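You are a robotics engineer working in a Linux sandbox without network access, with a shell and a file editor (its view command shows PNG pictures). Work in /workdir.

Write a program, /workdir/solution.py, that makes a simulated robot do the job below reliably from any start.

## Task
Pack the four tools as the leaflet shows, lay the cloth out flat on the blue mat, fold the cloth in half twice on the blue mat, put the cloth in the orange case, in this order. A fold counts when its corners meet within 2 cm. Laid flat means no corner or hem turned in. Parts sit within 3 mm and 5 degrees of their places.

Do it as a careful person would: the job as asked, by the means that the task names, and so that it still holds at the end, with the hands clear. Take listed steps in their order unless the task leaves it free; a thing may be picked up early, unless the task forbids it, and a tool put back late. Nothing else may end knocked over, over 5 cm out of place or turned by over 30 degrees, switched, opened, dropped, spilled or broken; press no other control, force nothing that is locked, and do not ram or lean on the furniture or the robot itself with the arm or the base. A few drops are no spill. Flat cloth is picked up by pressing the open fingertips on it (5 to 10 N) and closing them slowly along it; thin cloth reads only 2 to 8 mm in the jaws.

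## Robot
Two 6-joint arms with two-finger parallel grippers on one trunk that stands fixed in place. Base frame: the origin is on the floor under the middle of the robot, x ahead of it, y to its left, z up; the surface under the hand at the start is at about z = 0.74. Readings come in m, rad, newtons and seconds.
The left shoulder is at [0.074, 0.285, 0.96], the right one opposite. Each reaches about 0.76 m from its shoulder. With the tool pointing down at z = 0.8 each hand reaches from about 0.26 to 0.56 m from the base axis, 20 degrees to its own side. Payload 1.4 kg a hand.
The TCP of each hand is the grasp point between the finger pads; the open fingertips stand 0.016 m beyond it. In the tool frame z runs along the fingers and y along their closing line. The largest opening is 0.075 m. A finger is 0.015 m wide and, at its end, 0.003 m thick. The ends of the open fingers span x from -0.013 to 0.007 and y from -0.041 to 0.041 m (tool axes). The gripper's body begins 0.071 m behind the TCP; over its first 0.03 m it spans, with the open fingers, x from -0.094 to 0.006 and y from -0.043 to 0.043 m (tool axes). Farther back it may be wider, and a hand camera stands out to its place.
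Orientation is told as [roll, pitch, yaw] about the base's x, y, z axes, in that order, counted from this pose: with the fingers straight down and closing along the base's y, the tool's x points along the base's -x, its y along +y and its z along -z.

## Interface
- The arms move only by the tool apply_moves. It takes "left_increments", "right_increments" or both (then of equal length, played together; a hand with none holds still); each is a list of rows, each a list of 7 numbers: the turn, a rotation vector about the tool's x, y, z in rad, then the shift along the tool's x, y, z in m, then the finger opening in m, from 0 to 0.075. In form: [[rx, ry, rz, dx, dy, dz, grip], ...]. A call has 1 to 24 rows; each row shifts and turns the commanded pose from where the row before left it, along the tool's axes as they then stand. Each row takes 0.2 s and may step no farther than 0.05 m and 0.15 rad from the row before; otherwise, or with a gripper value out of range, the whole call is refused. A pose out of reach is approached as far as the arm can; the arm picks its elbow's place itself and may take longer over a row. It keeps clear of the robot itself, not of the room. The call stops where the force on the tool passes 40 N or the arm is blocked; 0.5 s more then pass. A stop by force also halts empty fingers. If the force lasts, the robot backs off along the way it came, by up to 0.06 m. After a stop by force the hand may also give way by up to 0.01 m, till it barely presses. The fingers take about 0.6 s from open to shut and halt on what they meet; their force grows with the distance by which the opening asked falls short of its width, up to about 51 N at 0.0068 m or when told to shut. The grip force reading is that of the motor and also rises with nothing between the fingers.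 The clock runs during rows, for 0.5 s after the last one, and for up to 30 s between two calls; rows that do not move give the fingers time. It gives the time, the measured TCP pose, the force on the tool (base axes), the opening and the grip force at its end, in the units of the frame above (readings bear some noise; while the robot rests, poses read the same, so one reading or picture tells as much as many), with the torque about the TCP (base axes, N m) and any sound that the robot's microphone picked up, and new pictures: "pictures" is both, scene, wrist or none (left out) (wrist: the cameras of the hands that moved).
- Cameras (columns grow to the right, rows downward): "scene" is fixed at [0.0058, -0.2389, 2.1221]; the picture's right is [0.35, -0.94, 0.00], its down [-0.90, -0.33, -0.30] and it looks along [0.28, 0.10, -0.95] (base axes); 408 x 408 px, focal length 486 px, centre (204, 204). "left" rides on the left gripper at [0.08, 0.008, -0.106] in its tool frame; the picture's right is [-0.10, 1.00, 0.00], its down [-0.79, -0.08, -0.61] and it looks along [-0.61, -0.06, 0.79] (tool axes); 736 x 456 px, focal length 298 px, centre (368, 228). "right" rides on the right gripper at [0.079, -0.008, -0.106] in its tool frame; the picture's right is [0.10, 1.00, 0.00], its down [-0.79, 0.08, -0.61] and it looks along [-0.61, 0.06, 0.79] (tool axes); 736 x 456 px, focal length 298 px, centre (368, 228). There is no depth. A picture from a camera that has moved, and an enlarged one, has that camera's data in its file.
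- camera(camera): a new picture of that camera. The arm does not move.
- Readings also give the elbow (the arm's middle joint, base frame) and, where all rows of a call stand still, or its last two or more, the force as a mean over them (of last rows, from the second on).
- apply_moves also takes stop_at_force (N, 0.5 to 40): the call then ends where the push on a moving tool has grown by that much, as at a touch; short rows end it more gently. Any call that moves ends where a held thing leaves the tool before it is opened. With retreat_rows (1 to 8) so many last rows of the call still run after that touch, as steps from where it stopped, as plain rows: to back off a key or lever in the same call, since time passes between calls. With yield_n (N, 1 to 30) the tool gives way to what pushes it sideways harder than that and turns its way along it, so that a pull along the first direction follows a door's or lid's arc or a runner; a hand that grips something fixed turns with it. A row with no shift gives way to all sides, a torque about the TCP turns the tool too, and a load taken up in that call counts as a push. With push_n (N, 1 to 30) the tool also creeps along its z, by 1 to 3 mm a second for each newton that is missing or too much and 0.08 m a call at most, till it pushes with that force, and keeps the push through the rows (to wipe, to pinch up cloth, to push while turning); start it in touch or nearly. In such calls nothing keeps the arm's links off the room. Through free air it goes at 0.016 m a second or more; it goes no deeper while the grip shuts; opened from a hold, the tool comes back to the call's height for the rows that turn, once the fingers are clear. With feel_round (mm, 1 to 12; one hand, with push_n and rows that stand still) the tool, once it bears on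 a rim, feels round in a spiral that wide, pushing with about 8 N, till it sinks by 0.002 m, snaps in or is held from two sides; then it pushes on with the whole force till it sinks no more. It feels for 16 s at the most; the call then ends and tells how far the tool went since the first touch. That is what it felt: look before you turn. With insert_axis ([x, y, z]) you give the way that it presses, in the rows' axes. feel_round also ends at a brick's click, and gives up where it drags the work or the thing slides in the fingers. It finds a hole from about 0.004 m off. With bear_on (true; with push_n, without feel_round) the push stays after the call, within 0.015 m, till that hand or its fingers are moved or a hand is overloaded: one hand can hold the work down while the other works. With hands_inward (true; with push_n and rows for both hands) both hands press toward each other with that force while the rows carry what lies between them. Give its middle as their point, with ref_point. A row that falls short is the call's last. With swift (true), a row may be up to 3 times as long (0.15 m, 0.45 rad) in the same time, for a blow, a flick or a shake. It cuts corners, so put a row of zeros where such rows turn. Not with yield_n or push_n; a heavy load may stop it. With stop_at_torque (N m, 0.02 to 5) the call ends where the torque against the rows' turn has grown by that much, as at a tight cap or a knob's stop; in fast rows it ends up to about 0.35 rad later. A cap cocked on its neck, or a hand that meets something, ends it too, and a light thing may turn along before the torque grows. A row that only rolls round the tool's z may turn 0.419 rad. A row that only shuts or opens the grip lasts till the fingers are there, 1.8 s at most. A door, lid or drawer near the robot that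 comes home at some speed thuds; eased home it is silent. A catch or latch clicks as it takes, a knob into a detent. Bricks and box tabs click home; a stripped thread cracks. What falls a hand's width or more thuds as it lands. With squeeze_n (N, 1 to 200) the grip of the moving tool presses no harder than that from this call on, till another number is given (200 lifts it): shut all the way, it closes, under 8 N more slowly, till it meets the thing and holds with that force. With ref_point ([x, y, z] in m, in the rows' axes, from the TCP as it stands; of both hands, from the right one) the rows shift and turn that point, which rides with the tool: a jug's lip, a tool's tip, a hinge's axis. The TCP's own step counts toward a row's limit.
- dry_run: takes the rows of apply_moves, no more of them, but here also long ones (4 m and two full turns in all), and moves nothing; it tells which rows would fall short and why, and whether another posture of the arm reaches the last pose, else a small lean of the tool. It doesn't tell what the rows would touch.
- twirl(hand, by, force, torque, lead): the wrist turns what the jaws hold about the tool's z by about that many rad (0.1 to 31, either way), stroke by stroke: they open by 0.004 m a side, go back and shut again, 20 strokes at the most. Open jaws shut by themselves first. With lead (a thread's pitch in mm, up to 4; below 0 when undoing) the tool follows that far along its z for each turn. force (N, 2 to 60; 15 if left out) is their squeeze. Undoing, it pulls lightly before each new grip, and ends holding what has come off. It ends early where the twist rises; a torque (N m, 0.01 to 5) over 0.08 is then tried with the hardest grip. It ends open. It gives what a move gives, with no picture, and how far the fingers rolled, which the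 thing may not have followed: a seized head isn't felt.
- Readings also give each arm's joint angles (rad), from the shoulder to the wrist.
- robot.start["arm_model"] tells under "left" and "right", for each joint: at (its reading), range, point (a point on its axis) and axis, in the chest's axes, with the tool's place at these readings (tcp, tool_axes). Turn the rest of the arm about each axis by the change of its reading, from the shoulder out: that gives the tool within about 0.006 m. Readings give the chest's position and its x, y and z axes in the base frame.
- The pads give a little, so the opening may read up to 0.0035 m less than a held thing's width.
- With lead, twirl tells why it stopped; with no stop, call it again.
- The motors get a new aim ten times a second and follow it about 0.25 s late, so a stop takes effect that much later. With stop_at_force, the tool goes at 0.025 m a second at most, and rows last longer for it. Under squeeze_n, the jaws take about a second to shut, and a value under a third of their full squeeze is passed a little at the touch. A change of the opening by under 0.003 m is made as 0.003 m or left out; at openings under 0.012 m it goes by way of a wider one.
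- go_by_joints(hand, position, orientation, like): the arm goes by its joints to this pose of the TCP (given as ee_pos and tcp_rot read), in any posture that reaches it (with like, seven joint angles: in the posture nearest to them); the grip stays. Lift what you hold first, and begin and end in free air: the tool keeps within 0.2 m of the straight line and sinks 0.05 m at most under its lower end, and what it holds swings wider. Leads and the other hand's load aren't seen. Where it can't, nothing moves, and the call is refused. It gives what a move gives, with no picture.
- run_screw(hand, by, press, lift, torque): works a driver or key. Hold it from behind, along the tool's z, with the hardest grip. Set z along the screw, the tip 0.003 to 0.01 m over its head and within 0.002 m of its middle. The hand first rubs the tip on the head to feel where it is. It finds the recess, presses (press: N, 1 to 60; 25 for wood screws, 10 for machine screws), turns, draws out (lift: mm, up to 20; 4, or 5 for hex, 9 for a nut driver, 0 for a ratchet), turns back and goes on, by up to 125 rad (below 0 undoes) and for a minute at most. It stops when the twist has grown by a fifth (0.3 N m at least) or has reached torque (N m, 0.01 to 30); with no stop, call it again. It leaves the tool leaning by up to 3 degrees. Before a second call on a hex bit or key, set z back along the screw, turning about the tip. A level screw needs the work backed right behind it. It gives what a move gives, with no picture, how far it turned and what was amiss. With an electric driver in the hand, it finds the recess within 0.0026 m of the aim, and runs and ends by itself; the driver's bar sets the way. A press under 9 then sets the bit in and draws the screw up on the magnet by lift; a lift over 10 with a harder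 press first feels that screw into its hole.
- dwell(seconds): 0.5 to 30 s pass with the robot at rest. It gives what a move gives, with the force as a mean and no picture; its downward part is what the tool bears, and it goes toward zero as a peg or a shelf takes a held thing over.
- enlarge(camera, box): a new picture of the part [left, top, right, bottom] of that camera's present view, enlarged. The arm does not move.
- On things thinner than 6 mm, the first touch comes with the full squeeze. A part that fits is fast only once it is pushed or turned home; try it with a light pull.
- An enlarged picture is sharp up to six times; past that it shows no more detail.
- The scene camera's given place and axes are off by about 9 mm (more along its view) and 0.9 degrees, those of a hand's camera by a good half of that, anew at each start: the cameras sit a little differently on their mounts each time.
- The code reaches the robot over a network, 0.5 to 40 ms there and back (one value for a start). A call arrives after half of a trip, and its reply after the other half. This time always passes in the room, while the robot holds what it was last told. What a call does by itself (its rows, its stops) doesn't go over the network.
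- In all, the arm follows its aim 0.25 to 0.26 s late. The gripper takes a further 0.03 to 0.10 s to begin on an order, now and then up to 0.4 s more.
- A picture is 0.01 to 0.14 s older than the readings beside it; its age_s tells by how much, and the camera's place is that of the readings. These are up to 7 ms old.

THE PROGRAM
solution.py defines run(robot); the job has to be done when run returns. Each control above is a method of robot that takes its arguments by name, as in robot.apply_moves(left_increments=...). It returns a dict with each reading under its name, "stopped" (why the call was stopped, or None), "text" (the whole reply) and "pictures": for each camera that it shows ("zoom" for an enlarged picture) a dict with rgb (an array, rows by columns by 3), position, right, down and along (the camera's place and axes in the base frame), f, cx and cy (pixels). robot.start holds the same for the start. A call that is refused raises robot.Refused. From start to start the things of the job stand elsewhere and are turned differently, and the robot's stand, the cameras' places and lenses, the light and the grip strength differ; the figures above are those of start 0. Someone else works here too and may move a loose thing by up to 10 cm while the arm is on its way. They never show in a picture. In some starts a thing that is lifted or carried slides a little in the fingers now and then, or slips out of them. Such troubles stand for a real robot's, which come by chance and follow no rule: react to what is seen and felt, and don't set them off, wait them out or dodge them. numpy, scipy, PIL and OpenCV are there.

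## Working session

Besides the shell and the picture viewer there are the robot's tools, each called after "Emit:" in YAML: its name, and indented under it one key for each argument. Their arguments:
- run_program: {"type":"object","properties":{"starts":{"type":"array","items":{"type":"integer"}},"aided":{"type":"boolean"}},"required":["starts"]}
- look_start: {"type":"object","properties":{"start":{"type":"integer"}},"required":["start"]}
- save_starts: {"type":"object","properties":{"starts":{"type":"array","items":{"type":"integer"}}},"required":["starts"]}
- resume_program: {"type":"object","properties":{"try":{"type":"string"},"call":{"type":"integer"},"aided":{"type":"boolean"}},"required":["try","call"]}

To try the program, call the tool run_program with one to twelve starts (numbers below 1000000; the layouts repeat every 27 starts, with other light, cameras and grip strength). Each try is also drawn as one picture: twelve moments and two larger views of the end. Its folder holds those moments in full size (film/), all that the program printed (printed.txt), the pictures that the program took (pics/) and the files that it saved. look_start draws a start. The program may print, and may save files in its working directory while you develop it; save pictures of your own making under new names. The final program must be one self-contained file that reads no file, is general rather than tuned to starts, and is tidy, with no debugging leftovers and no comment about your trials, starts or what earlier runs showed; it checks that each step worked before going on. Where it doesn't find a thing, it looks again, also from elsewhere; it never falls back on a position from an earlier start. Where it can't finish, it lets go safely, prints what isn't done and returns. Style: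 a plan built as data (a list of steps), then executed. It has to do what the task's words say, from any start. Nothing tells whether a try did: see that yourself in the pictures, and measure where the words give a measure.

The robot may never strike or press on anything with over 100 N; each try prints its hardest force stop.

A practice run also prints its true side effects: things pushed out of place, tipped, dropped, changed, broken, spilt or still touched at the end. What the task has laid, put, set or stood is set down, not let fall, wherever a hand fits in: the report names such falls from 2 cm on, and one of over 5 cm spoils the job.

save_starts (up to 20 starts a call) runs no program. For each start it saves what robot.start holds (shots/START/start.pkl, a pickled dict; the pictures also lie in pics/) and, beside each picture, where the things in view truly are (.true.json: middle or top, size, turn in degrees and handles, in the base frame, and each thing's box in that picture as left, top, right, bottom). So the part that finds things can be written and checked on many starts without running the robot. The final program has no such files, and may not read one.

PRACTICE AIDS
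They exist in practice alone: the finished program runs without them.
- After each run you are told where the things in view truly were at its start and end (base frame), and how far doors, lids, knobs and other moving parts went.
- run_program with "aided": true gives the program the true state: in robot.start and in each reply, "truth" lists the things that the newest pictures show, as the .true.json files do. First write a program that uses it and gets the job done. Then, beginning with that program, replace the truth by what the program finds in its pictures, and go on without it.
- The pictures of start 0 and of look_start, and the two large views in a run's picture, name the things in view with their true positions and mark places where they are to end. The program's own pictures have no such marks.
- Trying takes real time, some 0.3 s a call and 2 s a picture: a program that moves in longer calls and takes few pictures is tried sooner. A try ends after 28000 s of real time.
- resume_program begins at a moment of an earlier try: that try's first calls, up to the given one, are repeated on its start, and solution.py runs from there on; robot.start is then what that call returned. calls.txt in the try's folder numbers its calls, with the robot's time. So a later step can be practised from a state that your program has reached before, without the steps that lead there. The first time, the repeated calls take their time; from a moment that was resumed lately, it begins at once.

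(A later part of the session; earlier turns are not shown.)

```bash
cd /workdir/dev && cat src/30_arm.py src/40_rig.py
```

```text
# ------------------------------------------------------------- calibration

OFFSET, SAG, BASE_SHIFT, BASE_TURN, MOUNT_SHIFT, MOUNT_TURN = (
    slice(0, 6), slice(6, 12), slice(12, 15), slice(15, 18), slice(18, 21), slice(21, 24))
MODEL_MEAN = np.r_[np.zeros(6), np.radians([0, 0.05, 0.1, 0.22, 0.3, 0]), 0, 0, 0, 0, -0.017, 0, np.zeros(6)]
MODEL_SPREAD = np.r_[np.radians([1, 1, 1, 2.5, 2.5, 3]), np.radians([0.01, 0.05, 0.15, 0.2, 0.4, 0.05]),
                     0.025, 0.025, 0.008, 0.006, 0.006, 0.04, [0.006] * 3, [0.008] * 3]
VIEW_SPREAD = np.diag(np.r_[[0.0006] * 3, [0.002] * 3] ** 2)
STIFFNESS = np.array([80, 80, 80, 12, 12, 12.0])
PLAY_BY_TRAVEL = np.radians([-0.12, 0, 0, 0, -0.04, -0.05])
PLAY_BY_WEIGHT = np.radians([0, 0, 0, 0.12, 0.09, 0.1])


class Arm:
    """One arm: its readings, its command, and a model of where its hand and camera truly are."""

    def __init__(self, hand, start):
        self.hand = hand
        self.model = MODEL_MEAN.copy()
        self.spread = np.diag(MODEL_SPREAD ** 2)
        self.sightings = []
        self.load = None
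        self.travel = np.zeros(6)
        self.q = None
        self.read(start)
        self.command, self.adrift = self.reading, False
        self.grip = min(self.opening, OPEN)
        camera = View(start["pictures"][hand])
        self.gain = camera.gain
        p, R = self.reading
        self.mount = R.T @ (camera.p - p), R.T @ camera.R

    def read(self, reply):
        hand = self.hand
        self.reading = (np.array(reply[hand + "_ee_pos"], float),
                        Rotation.from_euler("xyz", reply[hand + "_tcp_rot"]).as_matrix() @ DOWN)
        self.angles = [float(angle) for angle in reply[hand + "_joint angles"]]
        q = inverse(hand, *self.reading)
        if joint_room(q) < -0.05:
            q = np.delete(self.angles, 2)
        if self.q is not None:
            self.travel = np.clip(self.travel + (q - self.q) / 0.003, -1, 1)
        self.q = q
        self.opening = reply[hand + "_opening"]
        self.force = np.array(reply.get(hand + "_mean force", reply[hand + "_contact_force"]), float)

    def slack(self, q, travel):
        torque = gravity_torque(self.hand, q)
        return (self.model[OFFSET] + self.model[SAG] * torque + PLAY_BY_TRAVEL * travel
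                + PLAY_BY_WEIGHT * np.tanh(torque / 0.05))

    def true_pose(self, q, travel=0):
        p, R, points, axes = forward(self.hand, q + self.slack(q, travel))
        turn, base = exp_rot(self.model[BASE_TURN]), shoulder(self.hand)
        shift = base + self.model[BASE_SHIFT] - turn @ base
        return p @ turn.T + shift, turn @ R, points @ turn.T + shift, axes @ turn.T

    @property
    def pose(self):
        return self.true_pose(self.q, self.travel)[:2]

    def joints_for(self, p, R):
        """The joint readings at which the hand truly has a pose."""
        turn, base = exp_rot(self.model[BASE_TURN]), shoulder(self.hand)
        q = inverse(self.hand, base + (p - base - self.model[BASE_SHIFT]) @ turn, turn.T @ R)
        return q - self.slack(q - self.model[OFFSET], 0)

    def strained(self, q, force):
        """The posture to command so that the soft arm, held up in the posture q, pushes with its fingertips."""
        p, R, points, axes = forward(self.hand, q)
        return q + np.cross(axes, (p + TIP * R[..., 2])[..., None, :] - points) @ force / STIFFNESS

    def pressing(self, p, R, newtons, sideways=(0.0, 0.0)):
        return self.true_pose(self.strained(self.joints_for(p, R), at(sideways, -newtons)))[:2]

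    @property
    def holding(self):
        return self.grip == 0 and self.opening > 0.0006

    @property
    def tip(self):
        p, R = self.pose
        return p + TIP * R[:, 2]

    @property
    def balls(self):
        return link_balls(*self.true_pose(self.q))

    def solids(self, with_camera):
        p, R = self.pose
        return [s @ R.T + p for s in finger_solids(self.opening) + HAND_BODY + HAND_CAMERA * with_camera]

    def lens(self):
        """The camera's place and axes in the tool frame."""
        return self.mount[0] + self.model[MOUNT_SHIFT], exp_rot(self.model[MOUNT_TURN]) @ self.mount[1]

    def camera(self, q, travel):
        """The camera's true pose and the slopes of that pose by the model's values."""
        p, R, points, axes = self.true_pose(q, travel)
        lens_p, lens_R = self.lens()
        eye = p + R @ lens_p
        slopes = np.zeros((6, len(self.model)))
        slopes[:, OFFSET] = np.hstack([np.cross(axes, eye - points), axes]).T
        slopes[:, SAG] = slopes[:, OFFSET] * gravity_torque(self.hand, q)
        slopes[:3, BASE_SHIFT] = np.eye(3)
        slopes[:, BASE_TURN] = np.hstack([np.cross(np.eye(3), eye - points[0]), np.eye(3)]).T
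        slopes[:3, MOUNT_SHIFT] = slopes[3:, MOUNT_TURN] = R
        return eye, R @ lens_R, slopes

    def learn(self, view, evidence):
        """Take in a view that was registered on the mat."""
        information, gradient = evidence
        soften = np.linalg.inv(np.eye(6) + information @ VIEW_SPREAD)
        self.sightings.append((self.q, self.travel, view.p, view.R, soften @ information, soften @ gradient))
        self.refit()

    def refit(self):
        for _ in range(3):
            normal = np.diag(MODEL_SPREAD ** -2.0)
            pull = normal @ (self.model - MODEL_MEAN)
            for q, travel, seen_p, seen_R, information, gradient in self.sightings:
                p, R, slopes = self.camera(q, travel)
                gap = np.r_[p - seen_p, log_rot(R @ seen_R.T)]
                normal += slopes.T @ information @ slopes
                pull += slopes.T @ (information @ gap + gradient)
            self.spread = np.linalg.inv(normal)
            self.model = self.model - self.spread @ pull


# ------------------------------------------------------------------ motion

class Rig:
    """Moves and looks in true coordinates."""

    def __init__(self, robot):
        self.robot = robot
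        self.arms = {hand: Arm(hand, robot.start) for hand in SIDE}
        self.mat = None
        self.poses, self.blocks, self.packed = {}, {}, []
        self.jammed = self.bumped = False
        DBG.start(self)  #dbg

    def take_in(self, reply):
        for arm in self.arms.values():
            arm.read(reply)

    def play(self, tracks, **options):
        """One call of rows that lead through tracks; tell whether all of them ran."""
        ways = {hand: [(*self.arms[hand].command, self.arms[hand].grip)] + track for hand, track in tracks.items()}
        rows = {hand + "_increments": [np.r_[log_rot(R0.T @ R), R0.T @ (p - p0), np.clip(grip, 0, OPEN)].round(7).tolist()
                                       for (p0, R0, _), (p, R, grip) in zip(way, way[1:])] for hand, way in ways.items()}
        reply = self.robot.apply_moves(pictures="none", **rows, **options)
        self.take_in(reply)
        shortfalls = {key.split()[0]: str(note) for key, note in reply.items() if "out of reach" in key}
        notes = " ".join([reply["stopped"] or "", *shortfalls.values()])
        last = min(map(int, re.findall(r"row (\d+)", notes)), default=24)
        for hand, way in ways.items():
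            arm = self.arms[hand]
            (p0, R0, _), (p, R, arm.grip) = way[:max(last, 1) + 1][-2:]
            short = re.search(r"short by ([\d.]+) m", shortfalls.get(hand, ""))
            share = min(float(short[1]) / (norm(p - p0) + 1e-9), 1) if short else 0
            arm.command = arm.reading if reply["stopped"] else (p + share * (p0 - p), R @ exp_rot(share * log_rot(R.T @ R0)))
            arm.adrift |= bool(notes.strip())
        self.jammed, self.bumped = "other arm" in notes, "outside" in notes or "force" in notes
        return not notes.strip()

    def follow(self, tracks, rest=0, **options):
        """Follow lists of (reading position, reading axes, opening), one list a hand; tell whether all of it ran."""
        tracks = {hand: track + track[-1:] * rest for hand, track in tracks.items()}
        return all(self.play({hand: track[first:first + 24] for hand, track in tracks.items()}, **options)
                   for first in range(0, len(next(iter(tracks.values()))), 24))

    def recover(self):
        """After a call that was cut short, in free air: part jammed arms, and tell the robot where its aim is taken to be."""
        if self.jammed:
            self.follow({hand: [(arm.command[0] + [0.0, 0.02 * SIDE[hand], 0.008], arm.command[1], arm.grip)]
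                         for hand, arm in self.arms.items()})
        for hand, arm in self.arms.items():
            if arm.adrift:
                p, R = arm.command
                try:
                    self.take_in(self.robot.go_by_joints(hand=hand, position=p.tolist(), like=arm.angles,
                                                         orientation=Rotation.from_matrix(R @ DOWN).as_euler("xyz").tolist()))
                    arm.adrift = False
                except self.robot.Refused as refusal:
                    DBG.log("!! refused", refusal)  #dbg
                    continue

    def trace(self, stops, step=0.035, rows=1, **options):
        """Take hands straight from stop to stop; each maps a hand to its true (position, axes, opening or None)."""
        tracks = {hand: [] for hand in stops[0]}
        last = {hand: (*self.arms[hand].command, self.arms[hand].grip) for hand in tracks}
        for stop in stops:
            ways, count = {}, rows
            for hand, (p, R, grip) in stop.items():
                before, q = last[hand], self.arms[hand].joints_for(np.asarray(p, float), R)
                if joint_room(q) < -0.02:
                    raise Trouble("a pose is out of the %s arm's reach" % hand)
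                last[hand] = (*forward(hand, q)[:2], before[2] if grip is None else grip)
                shift, turn = last[hand][0] - before[0], log_rot(before[1].T @ last[hand][1])
                ways[hand] = before, shift, turn, last[hand][2] - before[2]
                count = max(count, int(np.ceil(max(norm(shift) / step, norm(turn) / 0.14))))
            for hand, ((p, R, grip), shift, turn, widening) in ways.items():
                tracks[hand] += [(p + u * shift, R @ exp_rot(u * turn), grip + u * widening)
                                 for u in np.linspace(0, 1, count + 1)[1:]]
        return self.follow(tracks, **options)

    def go(self, hand, p, R, grip=None, **options):
        return self.trace([{hand: (p, R, grip)}], **options)

    def set_grip(self, hand, grip, rows=1, **options):
        arm = self.arms[hand]
        return self.follow({hand: [(*arm.command, width) for width in np.linspace(arm.grip, grip, rows + 1)[1:]]},
                           **options)

    def nudge(self, hand, shift, rows):
        """Shift a hand's command, which keeps the offset at which the soft arm follows it."""
        arm = self.arms[hand]
        return self.follow({hand: [(arm.command[0] + share * shift, arm.command[1], arm.grip)
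                                   for share in np.linspace(0, 1, rows + 1)[1:]]}, rest=1)

    def settle(self, poses, within=0.0008, tries=4):
        """Correct the commands till the hands truly rest at their poses."""
        for _ in range(tries):
            tracks = {}
            for hand, (p, R) in poses.items():
                arm = self.arms[hand]
                shift, turn = p - arm.pose[0], log_rot(R @ arm.pose[1].T)
                DBG.log("settle", hand, np.round(shift * 1000, 1), np.round(np.degrees(turn), 1))  #dbg
                if norm(shift) > within or norm(turn) > 20 * within:
                    share = min(0.9, 0.03 / (norm(shift) + 1e-9), 0.1 / (norm(turn) + 1e-9))
                    tracks[hand] = [(arm.command[0] + share * shift, exp_rot(share * turn) @ arm.command[1], arm.grip)]
            if not tracks:
                break
            self.follow(tracks)

    def look(self, hand, window=None, learn=True):
        """A picture from a hand's camera, placed by the arm's model and, where it shows, by the mat."""
        arm = self.arms[hand]
        if window is None:
            picture = self.robot.camera(camera=hand)["pictures"][hand]
        else:
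            picture = self.robot.enlarge(camera=hand, box=[int(round(b)) for b in window])["pictures"]["zoom"]
        view = View(picture, arm.gain)
        view.p, view.R, slopes = arm.camera(arm.q, arm.travel)
        other = self.arms[OTHER[hand]]
        links = [centre + box(*[(-radius, radius)] * 3) * 0.8 for centre, radius in zip(other.balls, BALL_RADII)]
        solids = arm.solids(False) + other.solids(True) + links[len(HAND_BALLS):] + [PLATFORM]
        view.blocked = grown(view.shadow(solids), view.f / 45)
        if learn and window is None and self.mat is not None:
            before = view.p, view.R  #dbg
            evidence = register(view, self.mat, slopes @ arm.spread @ slopes.T + 2 * VIEW_SPREAD)
            DBG.log("register", hand, evidence is not None, np.round((view.p - before[0]) * 1000, 1), np.round(np.degrees(log_rot(view.R @ before[1].T)), 2))  #dbg
            if evidence:
                arm.learn(view, evidence)
        DBG.view(hand, view, picture)  #dbg
        return view

    def room(self, pose, balls, opening, blocks):
        """The least gap between an arm, in each of many postures, and some blocks."""
        p, R, count, gap = pose[0], pose[1], len(HAND_BALLS), np.ones(len(balls))
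        for block in blocks:
            gaps = block.distance(balls[:, :-3]) - BALL_RADII[:-3]
            of_hand = gaps[:, :count].min(1)
            near = of_hand < 0.025 + opening / 2
            of_hand[near] = block.distance(carried(hand_points(round(opening * 1000)), p[near], R[near])).min(1)
            gap = np.min([gap, of_hand, gaps[:, count:].min(1)], 0)
        return gap

    def gaps(self, postures, opening, skip=(), commands=None):
        """For many postures of one arm or both: each arm's room, and the gap between the arms.

        The robot keeps clear of itself where it reckons its commanded postures to be, so those gaps count too.
        """
        found, balls, count = [], {}, len(HAND_BALLS)
        blocks = BODY + [block for name, some in self.blocks.items() if name not in skip for block in some]
        for hand, arm in self.arms.items():
            pose = arm.true_pose(np.reshape(postures.get(hand, arm.q), (-1, 6)))
            reckoned = forward(hand, np.reshape((commands or postures).get(hand, arm.q), (-1, 6)))
            true, told = balls[hand] = np.array([link_balls(*pose), link_balls(*reckoned)])
            if hand in postures:
                own = np.concatenate([told[:, -6:], reckoned[2][:, :1], reckoned[2][:, :1] - 0.08 * UP], 1)
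                found.append(np.min([ball_gap(told[:, :count], own, BALL_RADII[:count, None] + 0.045),
                                     carried(HAND_CORNERS, *pose[:2])[..., 2].min(1) - MAT_Z + 0.008,
                                     self.room(pose, true, opening, blocks), self.room(reckoned, told, opening, BODY)], 0))
                if arm.load is not None and not skip:
                    load = carried(arm.load, *pose[:2])
                    found.append(np.min([block.distance(load) for block in blocks] + [load[..., 2] - TABLE_Z - 0.018], (0, 2)))
        if not set(skip) & set(SIDE):
            found.append(ball_gap(*balls.values(), BALL_RADII[:, None] + BALL_RADII).min(0))
        return np.stack(found, -1).reshape(next(iter(postures.values())).shape[:-1] + (-1,))

    def lack(self, postures, opening, skip=(), gap=0.018, slack=0.07, commands=None):
        """How much postures lack room or reach: zero if they have plenty, one if they have none to spare."""
        reach = np.stack([joint_room(q) for q in (commands or postures).values()], -1)
        gaps = self.gaps(postures, opening, skip, commands)
        return norm(np.maximum(1 - np.concatenate([gaps / gap, reach / slack], -1), 0))

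    def posed(self, wishes, last=None, opening=0.0, **options):
        """Poses for {hand: (fingertips, attitude)} that have room, with attitudes near these and the last ones.

        Gives the poses by hand, and how much they lack room.
        """
        tips, wanted = (np.array(values, float) for values in zip(*wishes.values()))
        last = np.array([attitude((last[hand] if last else self.arms[hand].pose)[1]) for hand in wishes])
        last[:, 0] = wanted[:, 0] + wrap(last[:, 0] - wanted[:, 0])

        def poses(angles):
            axes = aim(*parts(angles))
            return {hand: (tips[k] - TIP * axes[..., k, :, 2], axes[..., k, :, :]) for k, hand in enumerate(wishes)}

        def lack(angles):
            return self.lack({hand: self.arms[hand].joints_for(*pose) for hand, pose in poses(angles).items()},
                             opening, **options)

        def cost(angles):
            return ((angles - wanted) ** 2 + 0.5 * (angles - last) ** 2).sum((1, 2)) + 6 * lack(angles) ** 2

        best = minimise(cost, np.linspace(wanted, last, 4), 0.3)
        return poses(best), lack(best)

    def carry(self, stops, grip=None, skip=(), **options):
        """Take hands through stops of {hand: (fingertips, attitude)}, leaning and turning them where room needs it."""
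        goals, poses = [], None
        for stop in stops:
            poses, lack = self.posed(stop, poses, max(grip or 0, *(self.arms[hand].grip for hand in stop)), skip=skip)
            if lack > 0.7: DBG.log("tight", round(lack, 2), {h: (np.round(g[0], 3).tolist(), np.round(np.degrees(attitude(g[1]))).tolist(), round(joint_room(self.arms[h].joints_for(*g)), 2)) for h, g in poses.items()}, np.round(self.gaps({h: self.arms[h].joints_for(*g) for h, g in poses.items()}, 0), 3))  #dbg
            if lack > 1.5:
                raise Trouble("the arms have no room for a move")
            goals.append({hand: (*pose, grip) for hand, pose in poses.items()})
        for _ in range(3):
            if self.trace(goals, **options):
                return
            self.recover()
            away = [sum(norm(p - self.arms[hand].pose[0]) for hand, (p, _, _) in goal.items()) for goal in goals]
            goals = goals[min(int(np.argmin(away)) + 1, len(goals) - 1):]
        raise Trouble("the arms were stopped on their way")

    def shift(self, hands, *steps, **options):
        """Move fingertips to offsets from where they are, keeping the hands' attitudes where there is room."""
        now = {hand: (self.arms[hand].tip, attitude(self.arms[hand].pose[1])) for hand in hands}
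        self.carry([{hand: (tip + step, angles) for hand, (tip, angles) in now.items()} for step in steps], **options)

    def viewpoint(self, hand, points, distances, upright=1.0, away_from=(), lowest=0.84, count=4000):
        """A tool pose from which the hand's camera sees points well, from other directions than the given eyes."""
        arm = self.arms[hand]
        points = np.asarray(points, float)
        middle = points.mean(0)
        lens_p, lens_R = arm.lens()
        draw = np.random.default_rng(len(away_from)).uniform
        heading = bearing(middle - shoulder(hand)) + draw(-1.0, 1.0, count)
        angles = np.c_[heading, -draw(-0.5, 1.2, count), draw(-1.3, 1.3, count) * draw(0, 1, count)]
        axes = Rotation.from_euler("ZYZ", angles).as_matrix() @ DOWN
        camera = View({"rgb": np.zeros((456, 736, 3)), "f": 297.6, "cx": 368, "cy": 228, "position": lens_p,
                       **dict(zip(("right", "down", "along"), lens_R.T))}, 1.0)
        camera.blocked = grown(camera.shadow(finger_solids(arm.grip) + HAND_BODY), 12)
        spot = lens_p + unit(camera.sight(draw((200, 30), (536, 260), (count, 2))) @ lens_R.T) * draw(
            *distances, (count, 1))
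        tcp = middle - np.einsum("nij,nj->ni", axes, spot)
        eyes = tcp + axes @ lens_p
        pixels = camera.pixels(np.einsum("nji,nmj->nmi", axes, points - tcp[:, None]))
        seen = camera.free(pixels) & ((pixels > 12) & (pixels < camera.size - 12)).all(-1)
        rays = unit(points - eyes[:, None])
        ledge = (PLATFORM[-1, 2] - eyes[:, None, 2]) / np.minimum(rays[..., 2], -1e-3)
        seen &= (eyes[:, None, 0] + ledge * rays[..., 0] > PLATFORM[-1, 0] + 0.01) | (points[:, 2] > PLATFORM[-1, 2])
        for centre, radius in zip(self.arms[OTHER[hand]].balls, BALL_RADII):
            depth = np.einsum("nmi,ni->nm", rays, centre - eyes)
            seen &= (norm(centre - eyes)[:, None] ** 2 - depth ** 2 > radius ** 2) | (depth < 0)
        score = (4 * seen.mean(1) + 2 * upright * -rays[..., 2].mean(1) - 0.5 * norm(eyes - middle) / distances[1]
                 - 0.3 * norm(tcp - arm.pose[0]) - 0.1 * np.abs(angles[:, 2]))
        for eye in away_from:
            score += 2 * np.minimum(norm(unit(eyes - middle) - unit(eye - middle)), 0.5)
        postures = arm.joints_for(tcp, axes)
        order = [i for i in np.argsort(-score) if tcp[i, 2] > lowest and eyes[i, 0] > 0.2 and joint_room(postures[i]) > 0.05]
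        for first in range(0, len(order), 100):
            some = np.array(order[first:first + 100])
            for i in some[self.gaps({hand: postures[some]}, arm.grip).min(1) > 0.03]:
                DBG.log("viewpoint", hand, np.round(tcp[i], 2), np.round(angles[i], 2), seen[i].mean())  #dbg
                return tcp[i], axes[i]
        raise Trouble("no place to look from")

    def route(self, goals, opening):
        """Postures, by step and hand, that lead through free air to the goals' poses; None if no way is found."""
        arms = [self.arms[hand] for hand in goals]
        start = np.array([inverse(arm.hand, *arm.command) for arm in arms])
        end = np.array([arm.joints_for(np.asarray(p, float), R) for arm, (p, R, _) in zip(arms, goals.values())])

        def way(detours, count):
            bends = np.maximum(1 - 3 * np.abs(np.linspace(0, 1, count)[:, None] - [1 / 3, 2 / 3]), 0)
            return np.linspace(start, end, count) + np.einsum("ck,...khj->...chj", bends, detours)

        def spare(postures):
            """How far each step is from having too little room, which may be less near a tight start or end."""
            by_hand = dict(zip(goals, np.moveaxis(postures, -2, 0)))
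            heights = [self.arms[hand].true_pose(q)[0][..., 2:] - MAT_Z - 0.035 for hand, q in by_hand.items()]
            gaps = np.concatenate([self.gaps(by_hand, opening), joint_room(postures) / 2, *heights], -1)
            run = 0.04 * np.cumsum(np.abs(np.diff(postures, axis=-3, prepend=postures[..., :1, :, :])).max((-1, -2)), -1)
            need = np.minimum(gaps[..., :1, :] + run[..., None], gaps[..., -1:, :] + (run[..., -1:] - run)[..., None])
            return (gaps - np.minimum(need, 0.025) + 0.004).min(-1), gaps.min(-1)

        def cost(detours):
            postures = way(detours, 22)
            length = norm(np.diff(postures, axis=1) * [1.5, 1.5, 1.5, 1, 1, 0.7]).max(-1).sum(-1)
            return length + 60 * np.maximum(-spare(postures)[0], 0).sum(-1)

        best = np.zeros((2,) + start.shape)
        if spare(way(best, 40))[0].min() < 0:
            lifts = np.array([[inverse(arm.hand, forward(arm.hand, q)[0] + 0.03 * UP, forward(arm.hand, q)[1]) - q
                               for arm, q in zip(arms, postures)] for postures in (start, end)]).clip(-0.2, 0.2)
            waits = np.array([start - end, end - start]) / 3
            seeds = [high * lifts + waits * np.reshape(wait, (2, 1, 1)) for high in (0, 1.5, 3, 5)
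                     for wait in itertools.product((0, 1), repeat=2)]
            for spread in (0.15, 0.5):
                best = minimise(cost, seeds + [best], spread, rounds=4, count=40)
                if spare(way(best, 40))[0].min() > -0.006:
                    break
        postures = way(best, 121)
        margin, gaps = spare(postures)
        DBG.log("travel", list(goals), round(np.abs(best).max(), 2), round(margin.min(), 3), round(gaps.min(), 3))  #dbg
        return postures if margin.min() > -0.012 and gaps.min() > min(0.003, gaps[[0, -1]].min() - 0.006) else None

    def travel(self, goals, rest=0, parking=False):
        """Take hands through free air to their true (position, axes, opening or None), keeping clear of things."""
        grips = {hand: self.arms[hand].grip if grip is None else grip for hand, (_, _, grip) in goals.items()}
        for attempt in range(3):
            self.recover()
            postures = self.route(goals, max(*grips.values(), *(self.arms[hand].grip for hand in goals)))
            if postures is None:
                idle = [hand for hand in SIDE if not self.arms[hand].holding and (len(goals) == 2 or hand not in goals)]
                if attempt >= len(idle) or parking:
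                    break
                self.park(idle[attempt])
                continue
            poses = [forward(hand, postures[:, k])[:2] for k, hand in enumerate(goals)]
            picked = [0]
            for i in range(1, len(postures)):
                if i + 1 == len(postures) or any(
                        norm(p[i + 1] - p[picked[-1]]) > 0.046 or norm(log_rot(R[picked[-1]].T @ R[i + 1])) > 0.145
                        for p, R in poses):
                    picked.append(i)
            if self.follow({hand: [(p[i], R[i], grips[hand]) for i in picked[1:]] for hand, (p, R) in zip(goals, poses)},
                           rest=rest):
                return
            if self.bumped and not self.jammed:
                break
        raise Trouble("no clear way for the %s arm" % " and ".join(goals))

    def park(self, hand):
        y = 0.42 if hand == "left" else -0.3 if self.mat is None else max(self.mat[1] - 0.48, -0.42)
        self.travel({hand: (np.array([0.3, y, 1.0]), aim(0.2 * SIDE[hand], 0.3), None)}, parking=True)

    def survey(self, hand, points, distances, **options):
        self.travel({hand: (*self.viewpoint(hand, points, distances, **options), None)}, rest=1)
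        return self.look(hand)
```

```bash
cd /workdir/dev && cat src/52_bench.py src/55_packing.py
```

```text
# ------------------------------------------------------ getting to know the bench

# Places (x, y to the hand's side, z) and attitudes (heading, tilt, spin) from which the mat shows an arm's errors.
CALIBRATION = [(0.41, 0.04, 0.90, 0.27, 0.50, -0.08), (0.35, 0.15, 0.90, 1.16, 0.52, 0.67), (0.36, 0.34, 0.89, -0.09, -0.21, 0.60),
               (0.30, 0.19, 0.95, 1.44, -0.10, 0.42), (0.50, 0.26, 0.95, 0.73, 0.24, 0.95), (0.39, 0.30, 0.90, 1.43, 0.63, -0.62)]


def anchor(rig):
    """Shift the frame, which hangs on the mat's rough pose, so that the shoulders lie where the robot has them."""
    left, right = (arm.model[BASE_SHIFT] for arm in rig.arms.values())
    shift, yaw = -at(left + right, 0.0) / 2, (left - right)[0] / norm(shoulder("left") - shoulder("right"))
    middle = (shoulder("left") + shoulder("right")) / 2
    move = middle + shift - rot_z(yaw) @ middle, rot_z(yaw)
    rig.mat = np.r_[chained(move, standing(rig.mat, 0.0))[0][:2], rig.mat[2] + yaw]
    for arm in rig.arms.values():
        arm.sightings = [(q, travel, *chained(move, (p, R)), *evidence) for q, travel, p, R, *evidence in arm.sightings]
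        arm.refit()
    DBG.log("anchor", np.round(shift, 3), round(yaw, 3), np.round(rig.mat, 4))  #dbg


def fence(rig):
    """Keep the arms out of the walls and of the parts of the table that have not been looked at."""
    def block(middle, half, top, **options):
        return Block((*place(rig.mat, middle), rig.mat[2]), half, top, **options)

    rig.blocks = {"walls": [block((0, -1.112), (1.5, 0.5), 3.0), block((0.99, 0), (0.5, 1.5), 3.0)],
                  "far left": [block((0, 0.62), (0.12, 0.1), 0.77), block((0, 0.9), (0.2, 0.16), 0.86)],
                  "holder": [block((0.16, -0.305), (0.022, 0.034), 0.758)],
                  LEAFLET.name: [block((0.32, 0), (0.1, 0.33), LEAFLET_TOP, lean=0.55)],
                  "unseen": [block((0.2, -0.45), (0.25, 0.24), 0.85)]}


def calibrate(rig):
    """Find the mat, and learn from views of it where the hands and their cameras truly are."""
    views = [View(picture) for picture in rig.robot.start["pictures"].values()]
    for hand in (*SIDE, None):
        rig.mat = find_mat(views)
        if rig.mat is not None:
            break
        if hand is None:
            raise Trouble("the mat is nowhere to be seen")
        rig.park(hand)
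        views += [rig.look(hand), View(rig.robot.camera(camera="scene")["pictures"]["scene"])]
    fence(rig)
    x, y, _ = rig.mat
    for hand in SIDE:
        rig.look(hand)
    for hand, side in SIDE.items():
        rig.park(OTHER[hand])
        for ahead, aside, z, heading, tilt, spin in CALIBRATION:
            p = [ahead + 0.5 * (x - 0.41), 0.8 * y + side * aside, z]
            rig.travel({hand: (p, aim(-side * heading, tilt, 0, -side * spin), None)}, rest=1)
            rig.look(hand)
        if len(rig.arms[hand].sightings) < 4:
            raise Trouble("the %s hand's camera does not see the mat well" % hand)
    anchor(rig)
    fence(rig)


def view_of(rig, view, shape, level=0.0, pose=None):
    """A view without what the known tools in front of a thing hide of it."""
    away = norm((pose or rig.poses[shape.name])[0][:2] - view.p[:2])
    front = [tool for tool in TOOLS if tool.name in rig.poses and tool is not shape
             and norm(rig.poses[tool.name][0][:2] - view.p[:2]) < away]
    return view.behind([carried(solid, *rig.poses[tool.name]) for tool in front for solid in tool.solids], level)


def search(rig, shapes, areas, least=2):
    """Look at parts of the table (middle, half size, height) till all the shapes are found. Gives poses and views."""
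    views, poses, spots = [], {}, np.zeros((0, 2))
    rig.set_grip("right", 0.0)
    for middle, half, height in areas:
        sights = at(middle, TABLE_Z) + box(*[np.linspace(-h, h, 4) for h in half], (0, height))
        views.append(rig.survey("right", sights[sights[:, 0] > 0.19], (0.3, 0.55), upright=0.5, lowest=0.92,
                                away_from=[view.p for view in views[-3:]]))
        grid = middle + box(*[np.arange(-h - 0.08, h + 0.08, 0.005) for h in half], (0,))[:, :2]
        spots = np.unique(np.vstack([spots, np.round(grid / 0.005) * 0.005]), axis=0)
        if len(views) >= least:
            poses.update({shape.name: shape.find(views, spots) for shape in shapes if poses.get(shape.name) is None})
            if all(pose is not None for pose in poses.values()):
                return poses, views
    raise Trouble("not to be seen: " + ", ".join(name for name, pose in poses.items() if pose is None))


def note_tool(rig, tool, pose):
    rig.poses[tool.name], rig.blocks[tool.name] = pose, tool.blocks(pose)


def note_case(rig, pose):
    rig.poses[CASE.name] = pose
    where = (*pose[0][:2], bearing(pose[1][:, 0]))
    rig.blocks[CASE.name] = [Block((*place(where, middle), where[2]), half, top) for middle, half, top in CASE_WALLS]
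    for tool in TOOLS:
        if tool.name in rig.packed:
            note_tool(rig, tool, chained(pose, tool.pocket))


def find_leaflet(rig):
    p, R = search(rig, [LEAFLET], 5 * [(rig.mat[:2] + [0.33, 0.0], (0.09, 0.2), 0.15)])[0][LEAFLET.name]
    rig.blocks[LEAFLET.name] = [Block((*p[:2], bearing(R[:, 0])), LEAFLET_HALF, LEAFLET_TOP, radius=0.006, lean=LEAFLET_LEAN)]


def find_case(rig):
    poses, views = search(rig, [CASE], 5 * [(rig.mat[:2] + [-0.04, -0.34], (0.15, 0.13), 0.04)])
    note_case(rig, poses[CASE.name])
    return views


def find_tools(rig):
    """Find the tools that are not yet packed, looking also where the next one was last, and on the mat."""
    tools = [tool for tool in TOOLS if tool.name not in rig.packed]
    bench, mat = (rig.mat[:2] + [0.16, -0.36], (0.28, 0.27), 0.08), (rig.mat[:2] + [0.05, -0.05], (0.2, 0.2), 0.08)
    last = [(rig.poses[tools[0].name][0][:2], (0.12, 0.12), 0.08)] * 2 if tools[0].name in rig.poses else []
    poses, views = search(rig, tools, last + 5 * [bench] + 2 * [mat], len(last) + 3)
    rig.poses.update(poses)
    for tool in tools:
        clear, (p, R) = [view_of(rig, view, tool) for view in views], poses[tool.name]
        fits = ([tool.fit(clear, standing(p, yaw), STANDING, 4.0) for yaw in tool.yaws] if is_upright((p, R))
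                else [tool.fit(clear, (p, R), LYING, 4.0)])
        note_tool(rig, tool, max(fits, key=lambda pose: tool.match(clear, pose).sum()))
        DBG.log("refit", tool.name, np.round(tool.match(clear, rig.poses[tool.name]), 2), DBG.off(tool.name, rig.poses[tool.name]))  #dbg
    rig.blocks.pop("unseen", None)


# --------------------------------------------------------- packing the tools

APPROACH, CLEARANCE = 0.075, 0.009
CLOSE_UP = np.diag([0.006, 0.006, 0.002, 0.006, 0.006, 0.1])
# Ways to grip a tool: the fingers' tilt from its axis, and how far short of it the TCP stays.
TILTS, SHORTS = box(np.radians(np.arange(-60, 71, 5)), (0.0, 0.007, 0.013), (0,)).T[:2]


def crampedness(rig, tool, hand_poses, opening, rises):
    """How much the right hand lacks room at each of many poses, on the way there and at some rises above them."""
    arm, (p, R) = rig.arms["right"], hand_poses
    steps = np.array([p - back * R[..., 2] for back in (APPROACH, APPROACH / 2)] + [p + rise * UP for rise in rises])
    postures = arm.joints_for(steps, R)
    tips = box((-0.007, 0.007), (-opening / 2, opening / 2), (TIP,))
    low = np.minimum(carried(HAND_CORNERS, p, R)[..., 2].min(-1) - 0.008, carried(tips, p, R)[..., 2].min(-1))
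    lack, possible = np.full(p.shape[:-1], 9.0), (joint_room(postures).min(0) > 0) & (low > TABLE_Z)
    if possible.any():
        lack[possible] = rig.lack({"right": postures[:, possible]}, opening, [tool.name], 0.018, 0.15).max(0)
    return 3 * lack ** 2 + 14 * lack ** 4 + 0.1 * wrap(bearing(-R[..., 0]) - bearing(p - shoulder("right"))) ** 2


def plan_seating(rig, tool, grips, seat, width):
    """For each grip, a pose of the hand in the tool's frame: the best axes for the tool at its seat, and their cost."""
    axes = seat[1] @ rot_z(np.arange(0, 2 * np.pi, np.pi / 12 if tool.round else np.pi))
    costs = crampedness(rig, tool, chained((seat[0], axes[:, None]), grips), width + 0.014, (0.0, 0.04))
    return axes[costs.argmin(0)], costs.min(0)


def plan_grip(rig, tool, pose, seat):
    """A grip that has room both at a pose of the tool and at a seat: its cost, the grip, and the width held."""
    choices = []
    for heading in np.arange(0, 2 * np.pi, np.pi / 12 if tool.round else np.pi / 2):
        width, axes = tool.widths[int(abs(np.cos(heading)) > 0.5)], aim(heading, TILTS)
        grips = tool.height * UP - SHORTS[:, None] * axes[..., 2], axes
        if not (tool.round and choices):
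            seating = plan_seating(rig, tool, grips, seat, width)[1]
        costs = (crampedness(rig, tool, chained(pose, grips), min(width + 2 * CLEARANCE, OPEN), (0.0, 0.045))
                 + seating + 0.5 * TILTS ** 2 + 120 * SHORTS + 10 * width + 20 * abs(pose[1][2] @ axes[0, :, 1]))
        choices.append((costs.min(), tuple(part[costs.argmin()] for part in grips), width))
    return min(choices, key=lambda choice: choice[0])


def stands_on_mat(rig, tool):
    """Poses on the mat at which a tool can be set down for a while."""
    return [standing(rig.mat[:2] + spot, yaw, MAT_Z) for spot in ((0.0, -0.09), (0.1, -0.09), (0.06, 0.03)) for yaw in tool.yaws]


def plan_move(rig, tool, aside=False):
    """The cost of moving a tool, a grip, its width, and a stand on the mat unless it goes straight into its pocket."""
    pose, pocket = rig.poses[tool.name], chained(rig.poses[CASE.name], tool.pocket)
    plans = [(*plan_grip(rig, tool, pose, pocket), None)] if is_upright(pose) and not aside else []
    for stand in stands_on_mat(rig, tool) if not plans or plans[0][0] > 2.2 else ():
        cost, grip, width = plan_grip(rig, tool, pose, stand)
        if cost < min([plan[0] for plan in plans], default=np.inf):
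            plans.append((cost + 0.5 * plan_grip(rig, tool, stand, pocket)[0] + 0.2, grip, width, stand))
    return min(plans, key=lambda plan: plan[0])


def next_move(rig, tool):
    """The tool to move, which may be one that stands in the wanted one's way, with its grip, width and stand."""
    cost, *plan = plan_move(rig, tool)
    move = tool, *plan
    for other in TOOLS[TOOLS.index(tool) + 1:]:
        if cost > 3.0 and norm(rig.poses[other.name][0] - rig.poses[tool.name][0]) < 0.22:
            cleared = copy.copy(rig)
            cleared.blocks = {name: blocks for name, blocks in rig.blocks.items() if name != other.name}
            eased = plan_move(cleared, tool)[0]
            if eased < cost - 0.8:
                effort, *plan = plan_move(rig, other, aside=True)
                if effort < cost - 0.8:
                    cost, move = max(eased, effort), (other, *plan)
    DBG.log("grip", move[0].name, round(cost, 2), np.round(np.degrees(attitude(rig.poses[move[0].name][1] @ move[1][1])[:2])), move[2], move[3] is not None, round(norm(move[1][0] - move[0].height * UP), 3))  #dbg
    if cost > 24:
        raise Trouble("there is no room to grip the %s" % tool.name)
    return move


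class Hold:
    """The right hand's hold on a tool: the width held, and the tool's pose in the hand's frame."""

    def __init__(self, rig, tool, width, pose):
        self.rig, self.arm, self.tool, self.width = rig, rig.arms["right"], tool, width
        self.note(pose)

    def note(self, pose):
        self.rig.poses[self.tool.name], self.inside = pose, chained(inverted(self.arm.pose), pose)
        self.arm.load = carried(self.tool.points, *self.inside)

    @property
    def pose(self):
        return chained(self.arm.pose, self.inside)

    def feel(self):
        self.note(self.pose)
        if not self.arm.holding:
            raise Trouble("the %s slipped out of the fingers" % self.tool.name)

    def check(self):
        """Make sure that the tool is still held, and see whether it has slid down between the fingers."""
        self.feel()
        views, (p, R) = [view_of(self.rig, self.rig.look("right", learn=False), self.tool)], self.pose
        slides = np.arange(0, 0.04, 0.002)
        scores = [self.tool.match(views, (p - slide * UP, R))[0] for slide in slides]
        DBG.log("held", round(scores[0], 2), round(max(scores), 2), slides[np.argmax(scores)], self.arm.opening, DBG.off(self.tool.name, self.pose), DBG.rel(self.tool.name))  #dbg
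        if max(scores) > scores[0] + 0.1:
            self.note((p - slides[np.argmax(scores)] * UP, R))
        DBG.shape(views[0], self.tool, self.pose)  #dbg

    def hand_for(self, pose, height):
        """The hand's pose that has the tool at some height over a pose."""
        return chained((pose[0] + height * UP, pose[1]), inverted(self.inside))

    def bring(self, seats, height):
        """Carry the tool to some height over the one of some seats at which the hand has most room. Gives its pose there."""
        grip = [part[None] for part in inverted(self.inside)]
        plans = [(seat[0], *plan_seating(self.rig, self.tool, grip, seat, self.width)) for seat in seats]
        p, (R,), _ = min(plans, key=lambda plan: plan[2][0])
        self.rig.travel({"right": (*self.hand_for((p, R), height), None)}, rest=1)
        self.check()
        return p, R

    def release(self, floor):
        """Lower the tool till it stands on a floor, open the hand and draw it back along its fingers."""
        for count in range(3):
            height = self.pose[0][2] - floor
            self.rig.nudge("right", -(max(height, 0) + 0.004) * UP, rows=4)
            DBG.log("sunk", round(self.pose[0][2] - floor, 4), DBG.rel(self.tool.name))  #dbg
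            if self.pose[0][2] - floor < 0.0025 or (count and self.pose[0][2] - floor > height - 0.002):
                break
        note_tool(self.rig, self.tool, standing(self.pose[0], bearing(self.pose[1][:, 0])))
        self.arm.load = None
        self.rig.set_grip("right", min(self.width + 0.014, OPEN), rest=1)
        self.rig.nudge("right", -APPROACH * self.arm.reading[1][:, 2], rows=5)


def close_in(rig, tool, grip, width):
    """Bring the open fingers around a tool by sight and shut them. Gives the pose at which the tool was seen."""
    arm = rig.arms["right"]
    for back in (APPROACH / 2, 0.0):
        views = [view_of(rig, rig.look("right", learn=False), tool)]
        pose = tool.fit(views, rig.poses[tool.name], CLOSE_UP)
        DBG.log("seen", np.round(tool.match(views, pose), 2), DBG.off(tool.name, pose))  #dbg
        DBG.shape(views[0], tool, pose)  #dbg
        if tool.match(views, pose)[0] < 0.5 or norm(pose[0] - rig.poses[tool.name][0]) > 0.015:
            raise Trouble("the %s has been moved" % tool.name)
        note_tool(rig, tool, pose)
        p, R = chained(pose, grip)
        rig.nudge("right", p - back * R[:, 2] - arm.pose[0], rows=3)
        if norm(p - back * R[:, 2] - arm.pose[0]) > 0.016:
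            raise Trouble("the hand is held up on its way to the %s" % tool.name)
        rig.settle({"right": (p - back * R[:, 2], R)}, 0.002, 3)
    rig.set_grip("right", 0.0, rest=1)
    DBG.log("gripped", arm.opening, np.round((arm.pose[0] - p) * 1000, 1))  #dbg
    if not -0.005 < arm.opening - width < 0.004:
        raise Trouble("the %s is not between the fingers" % tool.name)
    return pose


def take_tool(rig, tool, grip, width):
    """Grip a tool and lift it."""
    arm, opening = rig.arms["right"], min(width + 2 * CLEARANCE, OPEN)
    p, R = chained(rig.poses[tool.name], grip)
    start = p - APPROACH * R[:, 2]
    rig.travel({"right": (start, R, opening)}, rest=1)
    try:
        pose = close_in(rig, tool, grip, width)
    except Trouble:
        rig.set_grip("right", opening, rest=1)
        rig.go("right", start, R, step=0.02)
        raise
    R = pose[1] @ grip[1]
    middle, turn = pose[0] + tool.height * pose[1][:, 2], exp_rot(np.cross(R[:, 1], arm.pose[1][:, 1]))
    middle += R[:, 1] * ((arm.pose[0] - middle) @ R[:, 1])
    hold = Hold(rig, tool, width, (middle - tool.height * turn @ pose[1][:, 2], turn @ pose[1]))
    del rig.blocks[tool.name]
    rig.nudge("right", 0.05 * UP, rows=3)
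    return hold


def stand_tool(rig, hold, stands):
    """Set a held tool down on the mat."""
    stand = hold.bring(stands, 0.04)
    rig.go("right", *hold.hand_for(stand, 0.016), step=0.015)
    rig.settle({"right": hold.hand_for(stand, 0.008)}, 0.002, 3)
    hold.feel()
    hold.release(MAT_Z)


def seat_tool(rig, hold):
    """Bring a held tool over its pocket and lower it to the case's floor; if it lands on the foam, try beside that."""
    depth = FOAM_Z - FLOOR_Z
    seat = hold.bring([chained(rig.poses[CASE.name], hold.tool.pocket)], depth + 0.03)
    for miss in 0.0035 * np.array([[0, 0, 0], [-1, 0, 0], [1, 0, 0], [0, 1, 0], [0, -1, 0]]):
        p, R = hold.hand_for(seat, depth + 0.005)
        rig.settle({"right": (p + miss, R)}, 0.0007, 7)
        DBG.log("over", DBG.off(hold.tool.name, hold.pose), DBG.rel(hold.tool.name)); rig.look("right", learn=False)  #dbg
        for push in (0.016, 0.008):
            hold.feel()
            rig.nudge("right", -push * UP, rows=4)
            DBG.log("dipped", round(hold.pose[0][2] - seat[0][2], 4), DBG.rel(hold.tool.name))  #dbg
            if hold.pose[0][2] - seat[0][2] < depth - 0.0055:
                return hold.release(seat[0][2])
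        rig.nudge("right", 0.03 * UP, rows=3)
        hold.check()
    raise Trouble("the %s does not go into its pocket" % hold.tool.name)


def is_packed(rig, tool, views):
    """Whether some view shows a tool down in its pocket."""
    seat = chained(rig.poses[CASE.name], tool.pocket)
    for view in views:
        view = view_of(rig, view, tool, FOAM_Z, seat)
        p, R = pose = tool.fit([view], seat, np.diag([0.0015, 0.0015, 0.004, 0.02, 0.02, 0.02]))
        DBG.log("packed", np.round(tool.match([view], pose), 2), np.round((p - seat[0]) * 1000, 1), np.round(np.degrees(log_rot(R @ seat[1].T)), 1), DBG.rel(tool.name))  #dbg
        DBG.shape(view, tool, pose)  #dbg
        if tool.match([view], pose)[0] > 0.6 and norm(p - seat[0]) < 0.01 and norm(log_rot(R @ seat[1].T)) < 0.1:
            rig.packed.append(tool.name)
            note_tool(rig, tool, seat)
            return True
    return False


def move_tool(rig, wanted):
    """Take a tool to its pocket, by way of the mat if it needs another grip. After a mishap, set it down there."""
    for _ in range(5):
        tool, grip, width, stand = next_move(rig, wanted)
        hold = take_tool(rig, tool, grip, width)
        try:
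            hold.check()
            if stand is None:
                return seat_tool(rig, hold)
            stand_tool(rig, hold, [stand])
        except Trouble as trouble:
            DBG.log("TROUBLE", trouble, where(trouble)); print("T", trouble)  #dbg
            hold.feel()
            stand_tool(rig, hold, stands_on_mat(rig, tool))
            raise


def pack_tool(rig, tool):
    """Set a tool into its pocket; whenever that fails, look afresh at the case and the tools."""
    for attempt in range(6):
        try:
            if attempt:
                if is_packed(rig, tool, find_case(rig)):
                    return
                find_tools(rig)
            move_tool(rig, tool)
            if is_packed(rig, tool, [rig.look("right", learn=False)]):
                return
        except Trouble as trouble:
            DBG.log("TROUBLE", trouble, where(trouble)); print("T", trouble)  #dbg
            if rig.arms["right"].load is not None and rig.arms["right"].holding:
                raise
            rig.arms["right"].load = None
    raise Trouble("the %s could not be packed" % tool.name)
```

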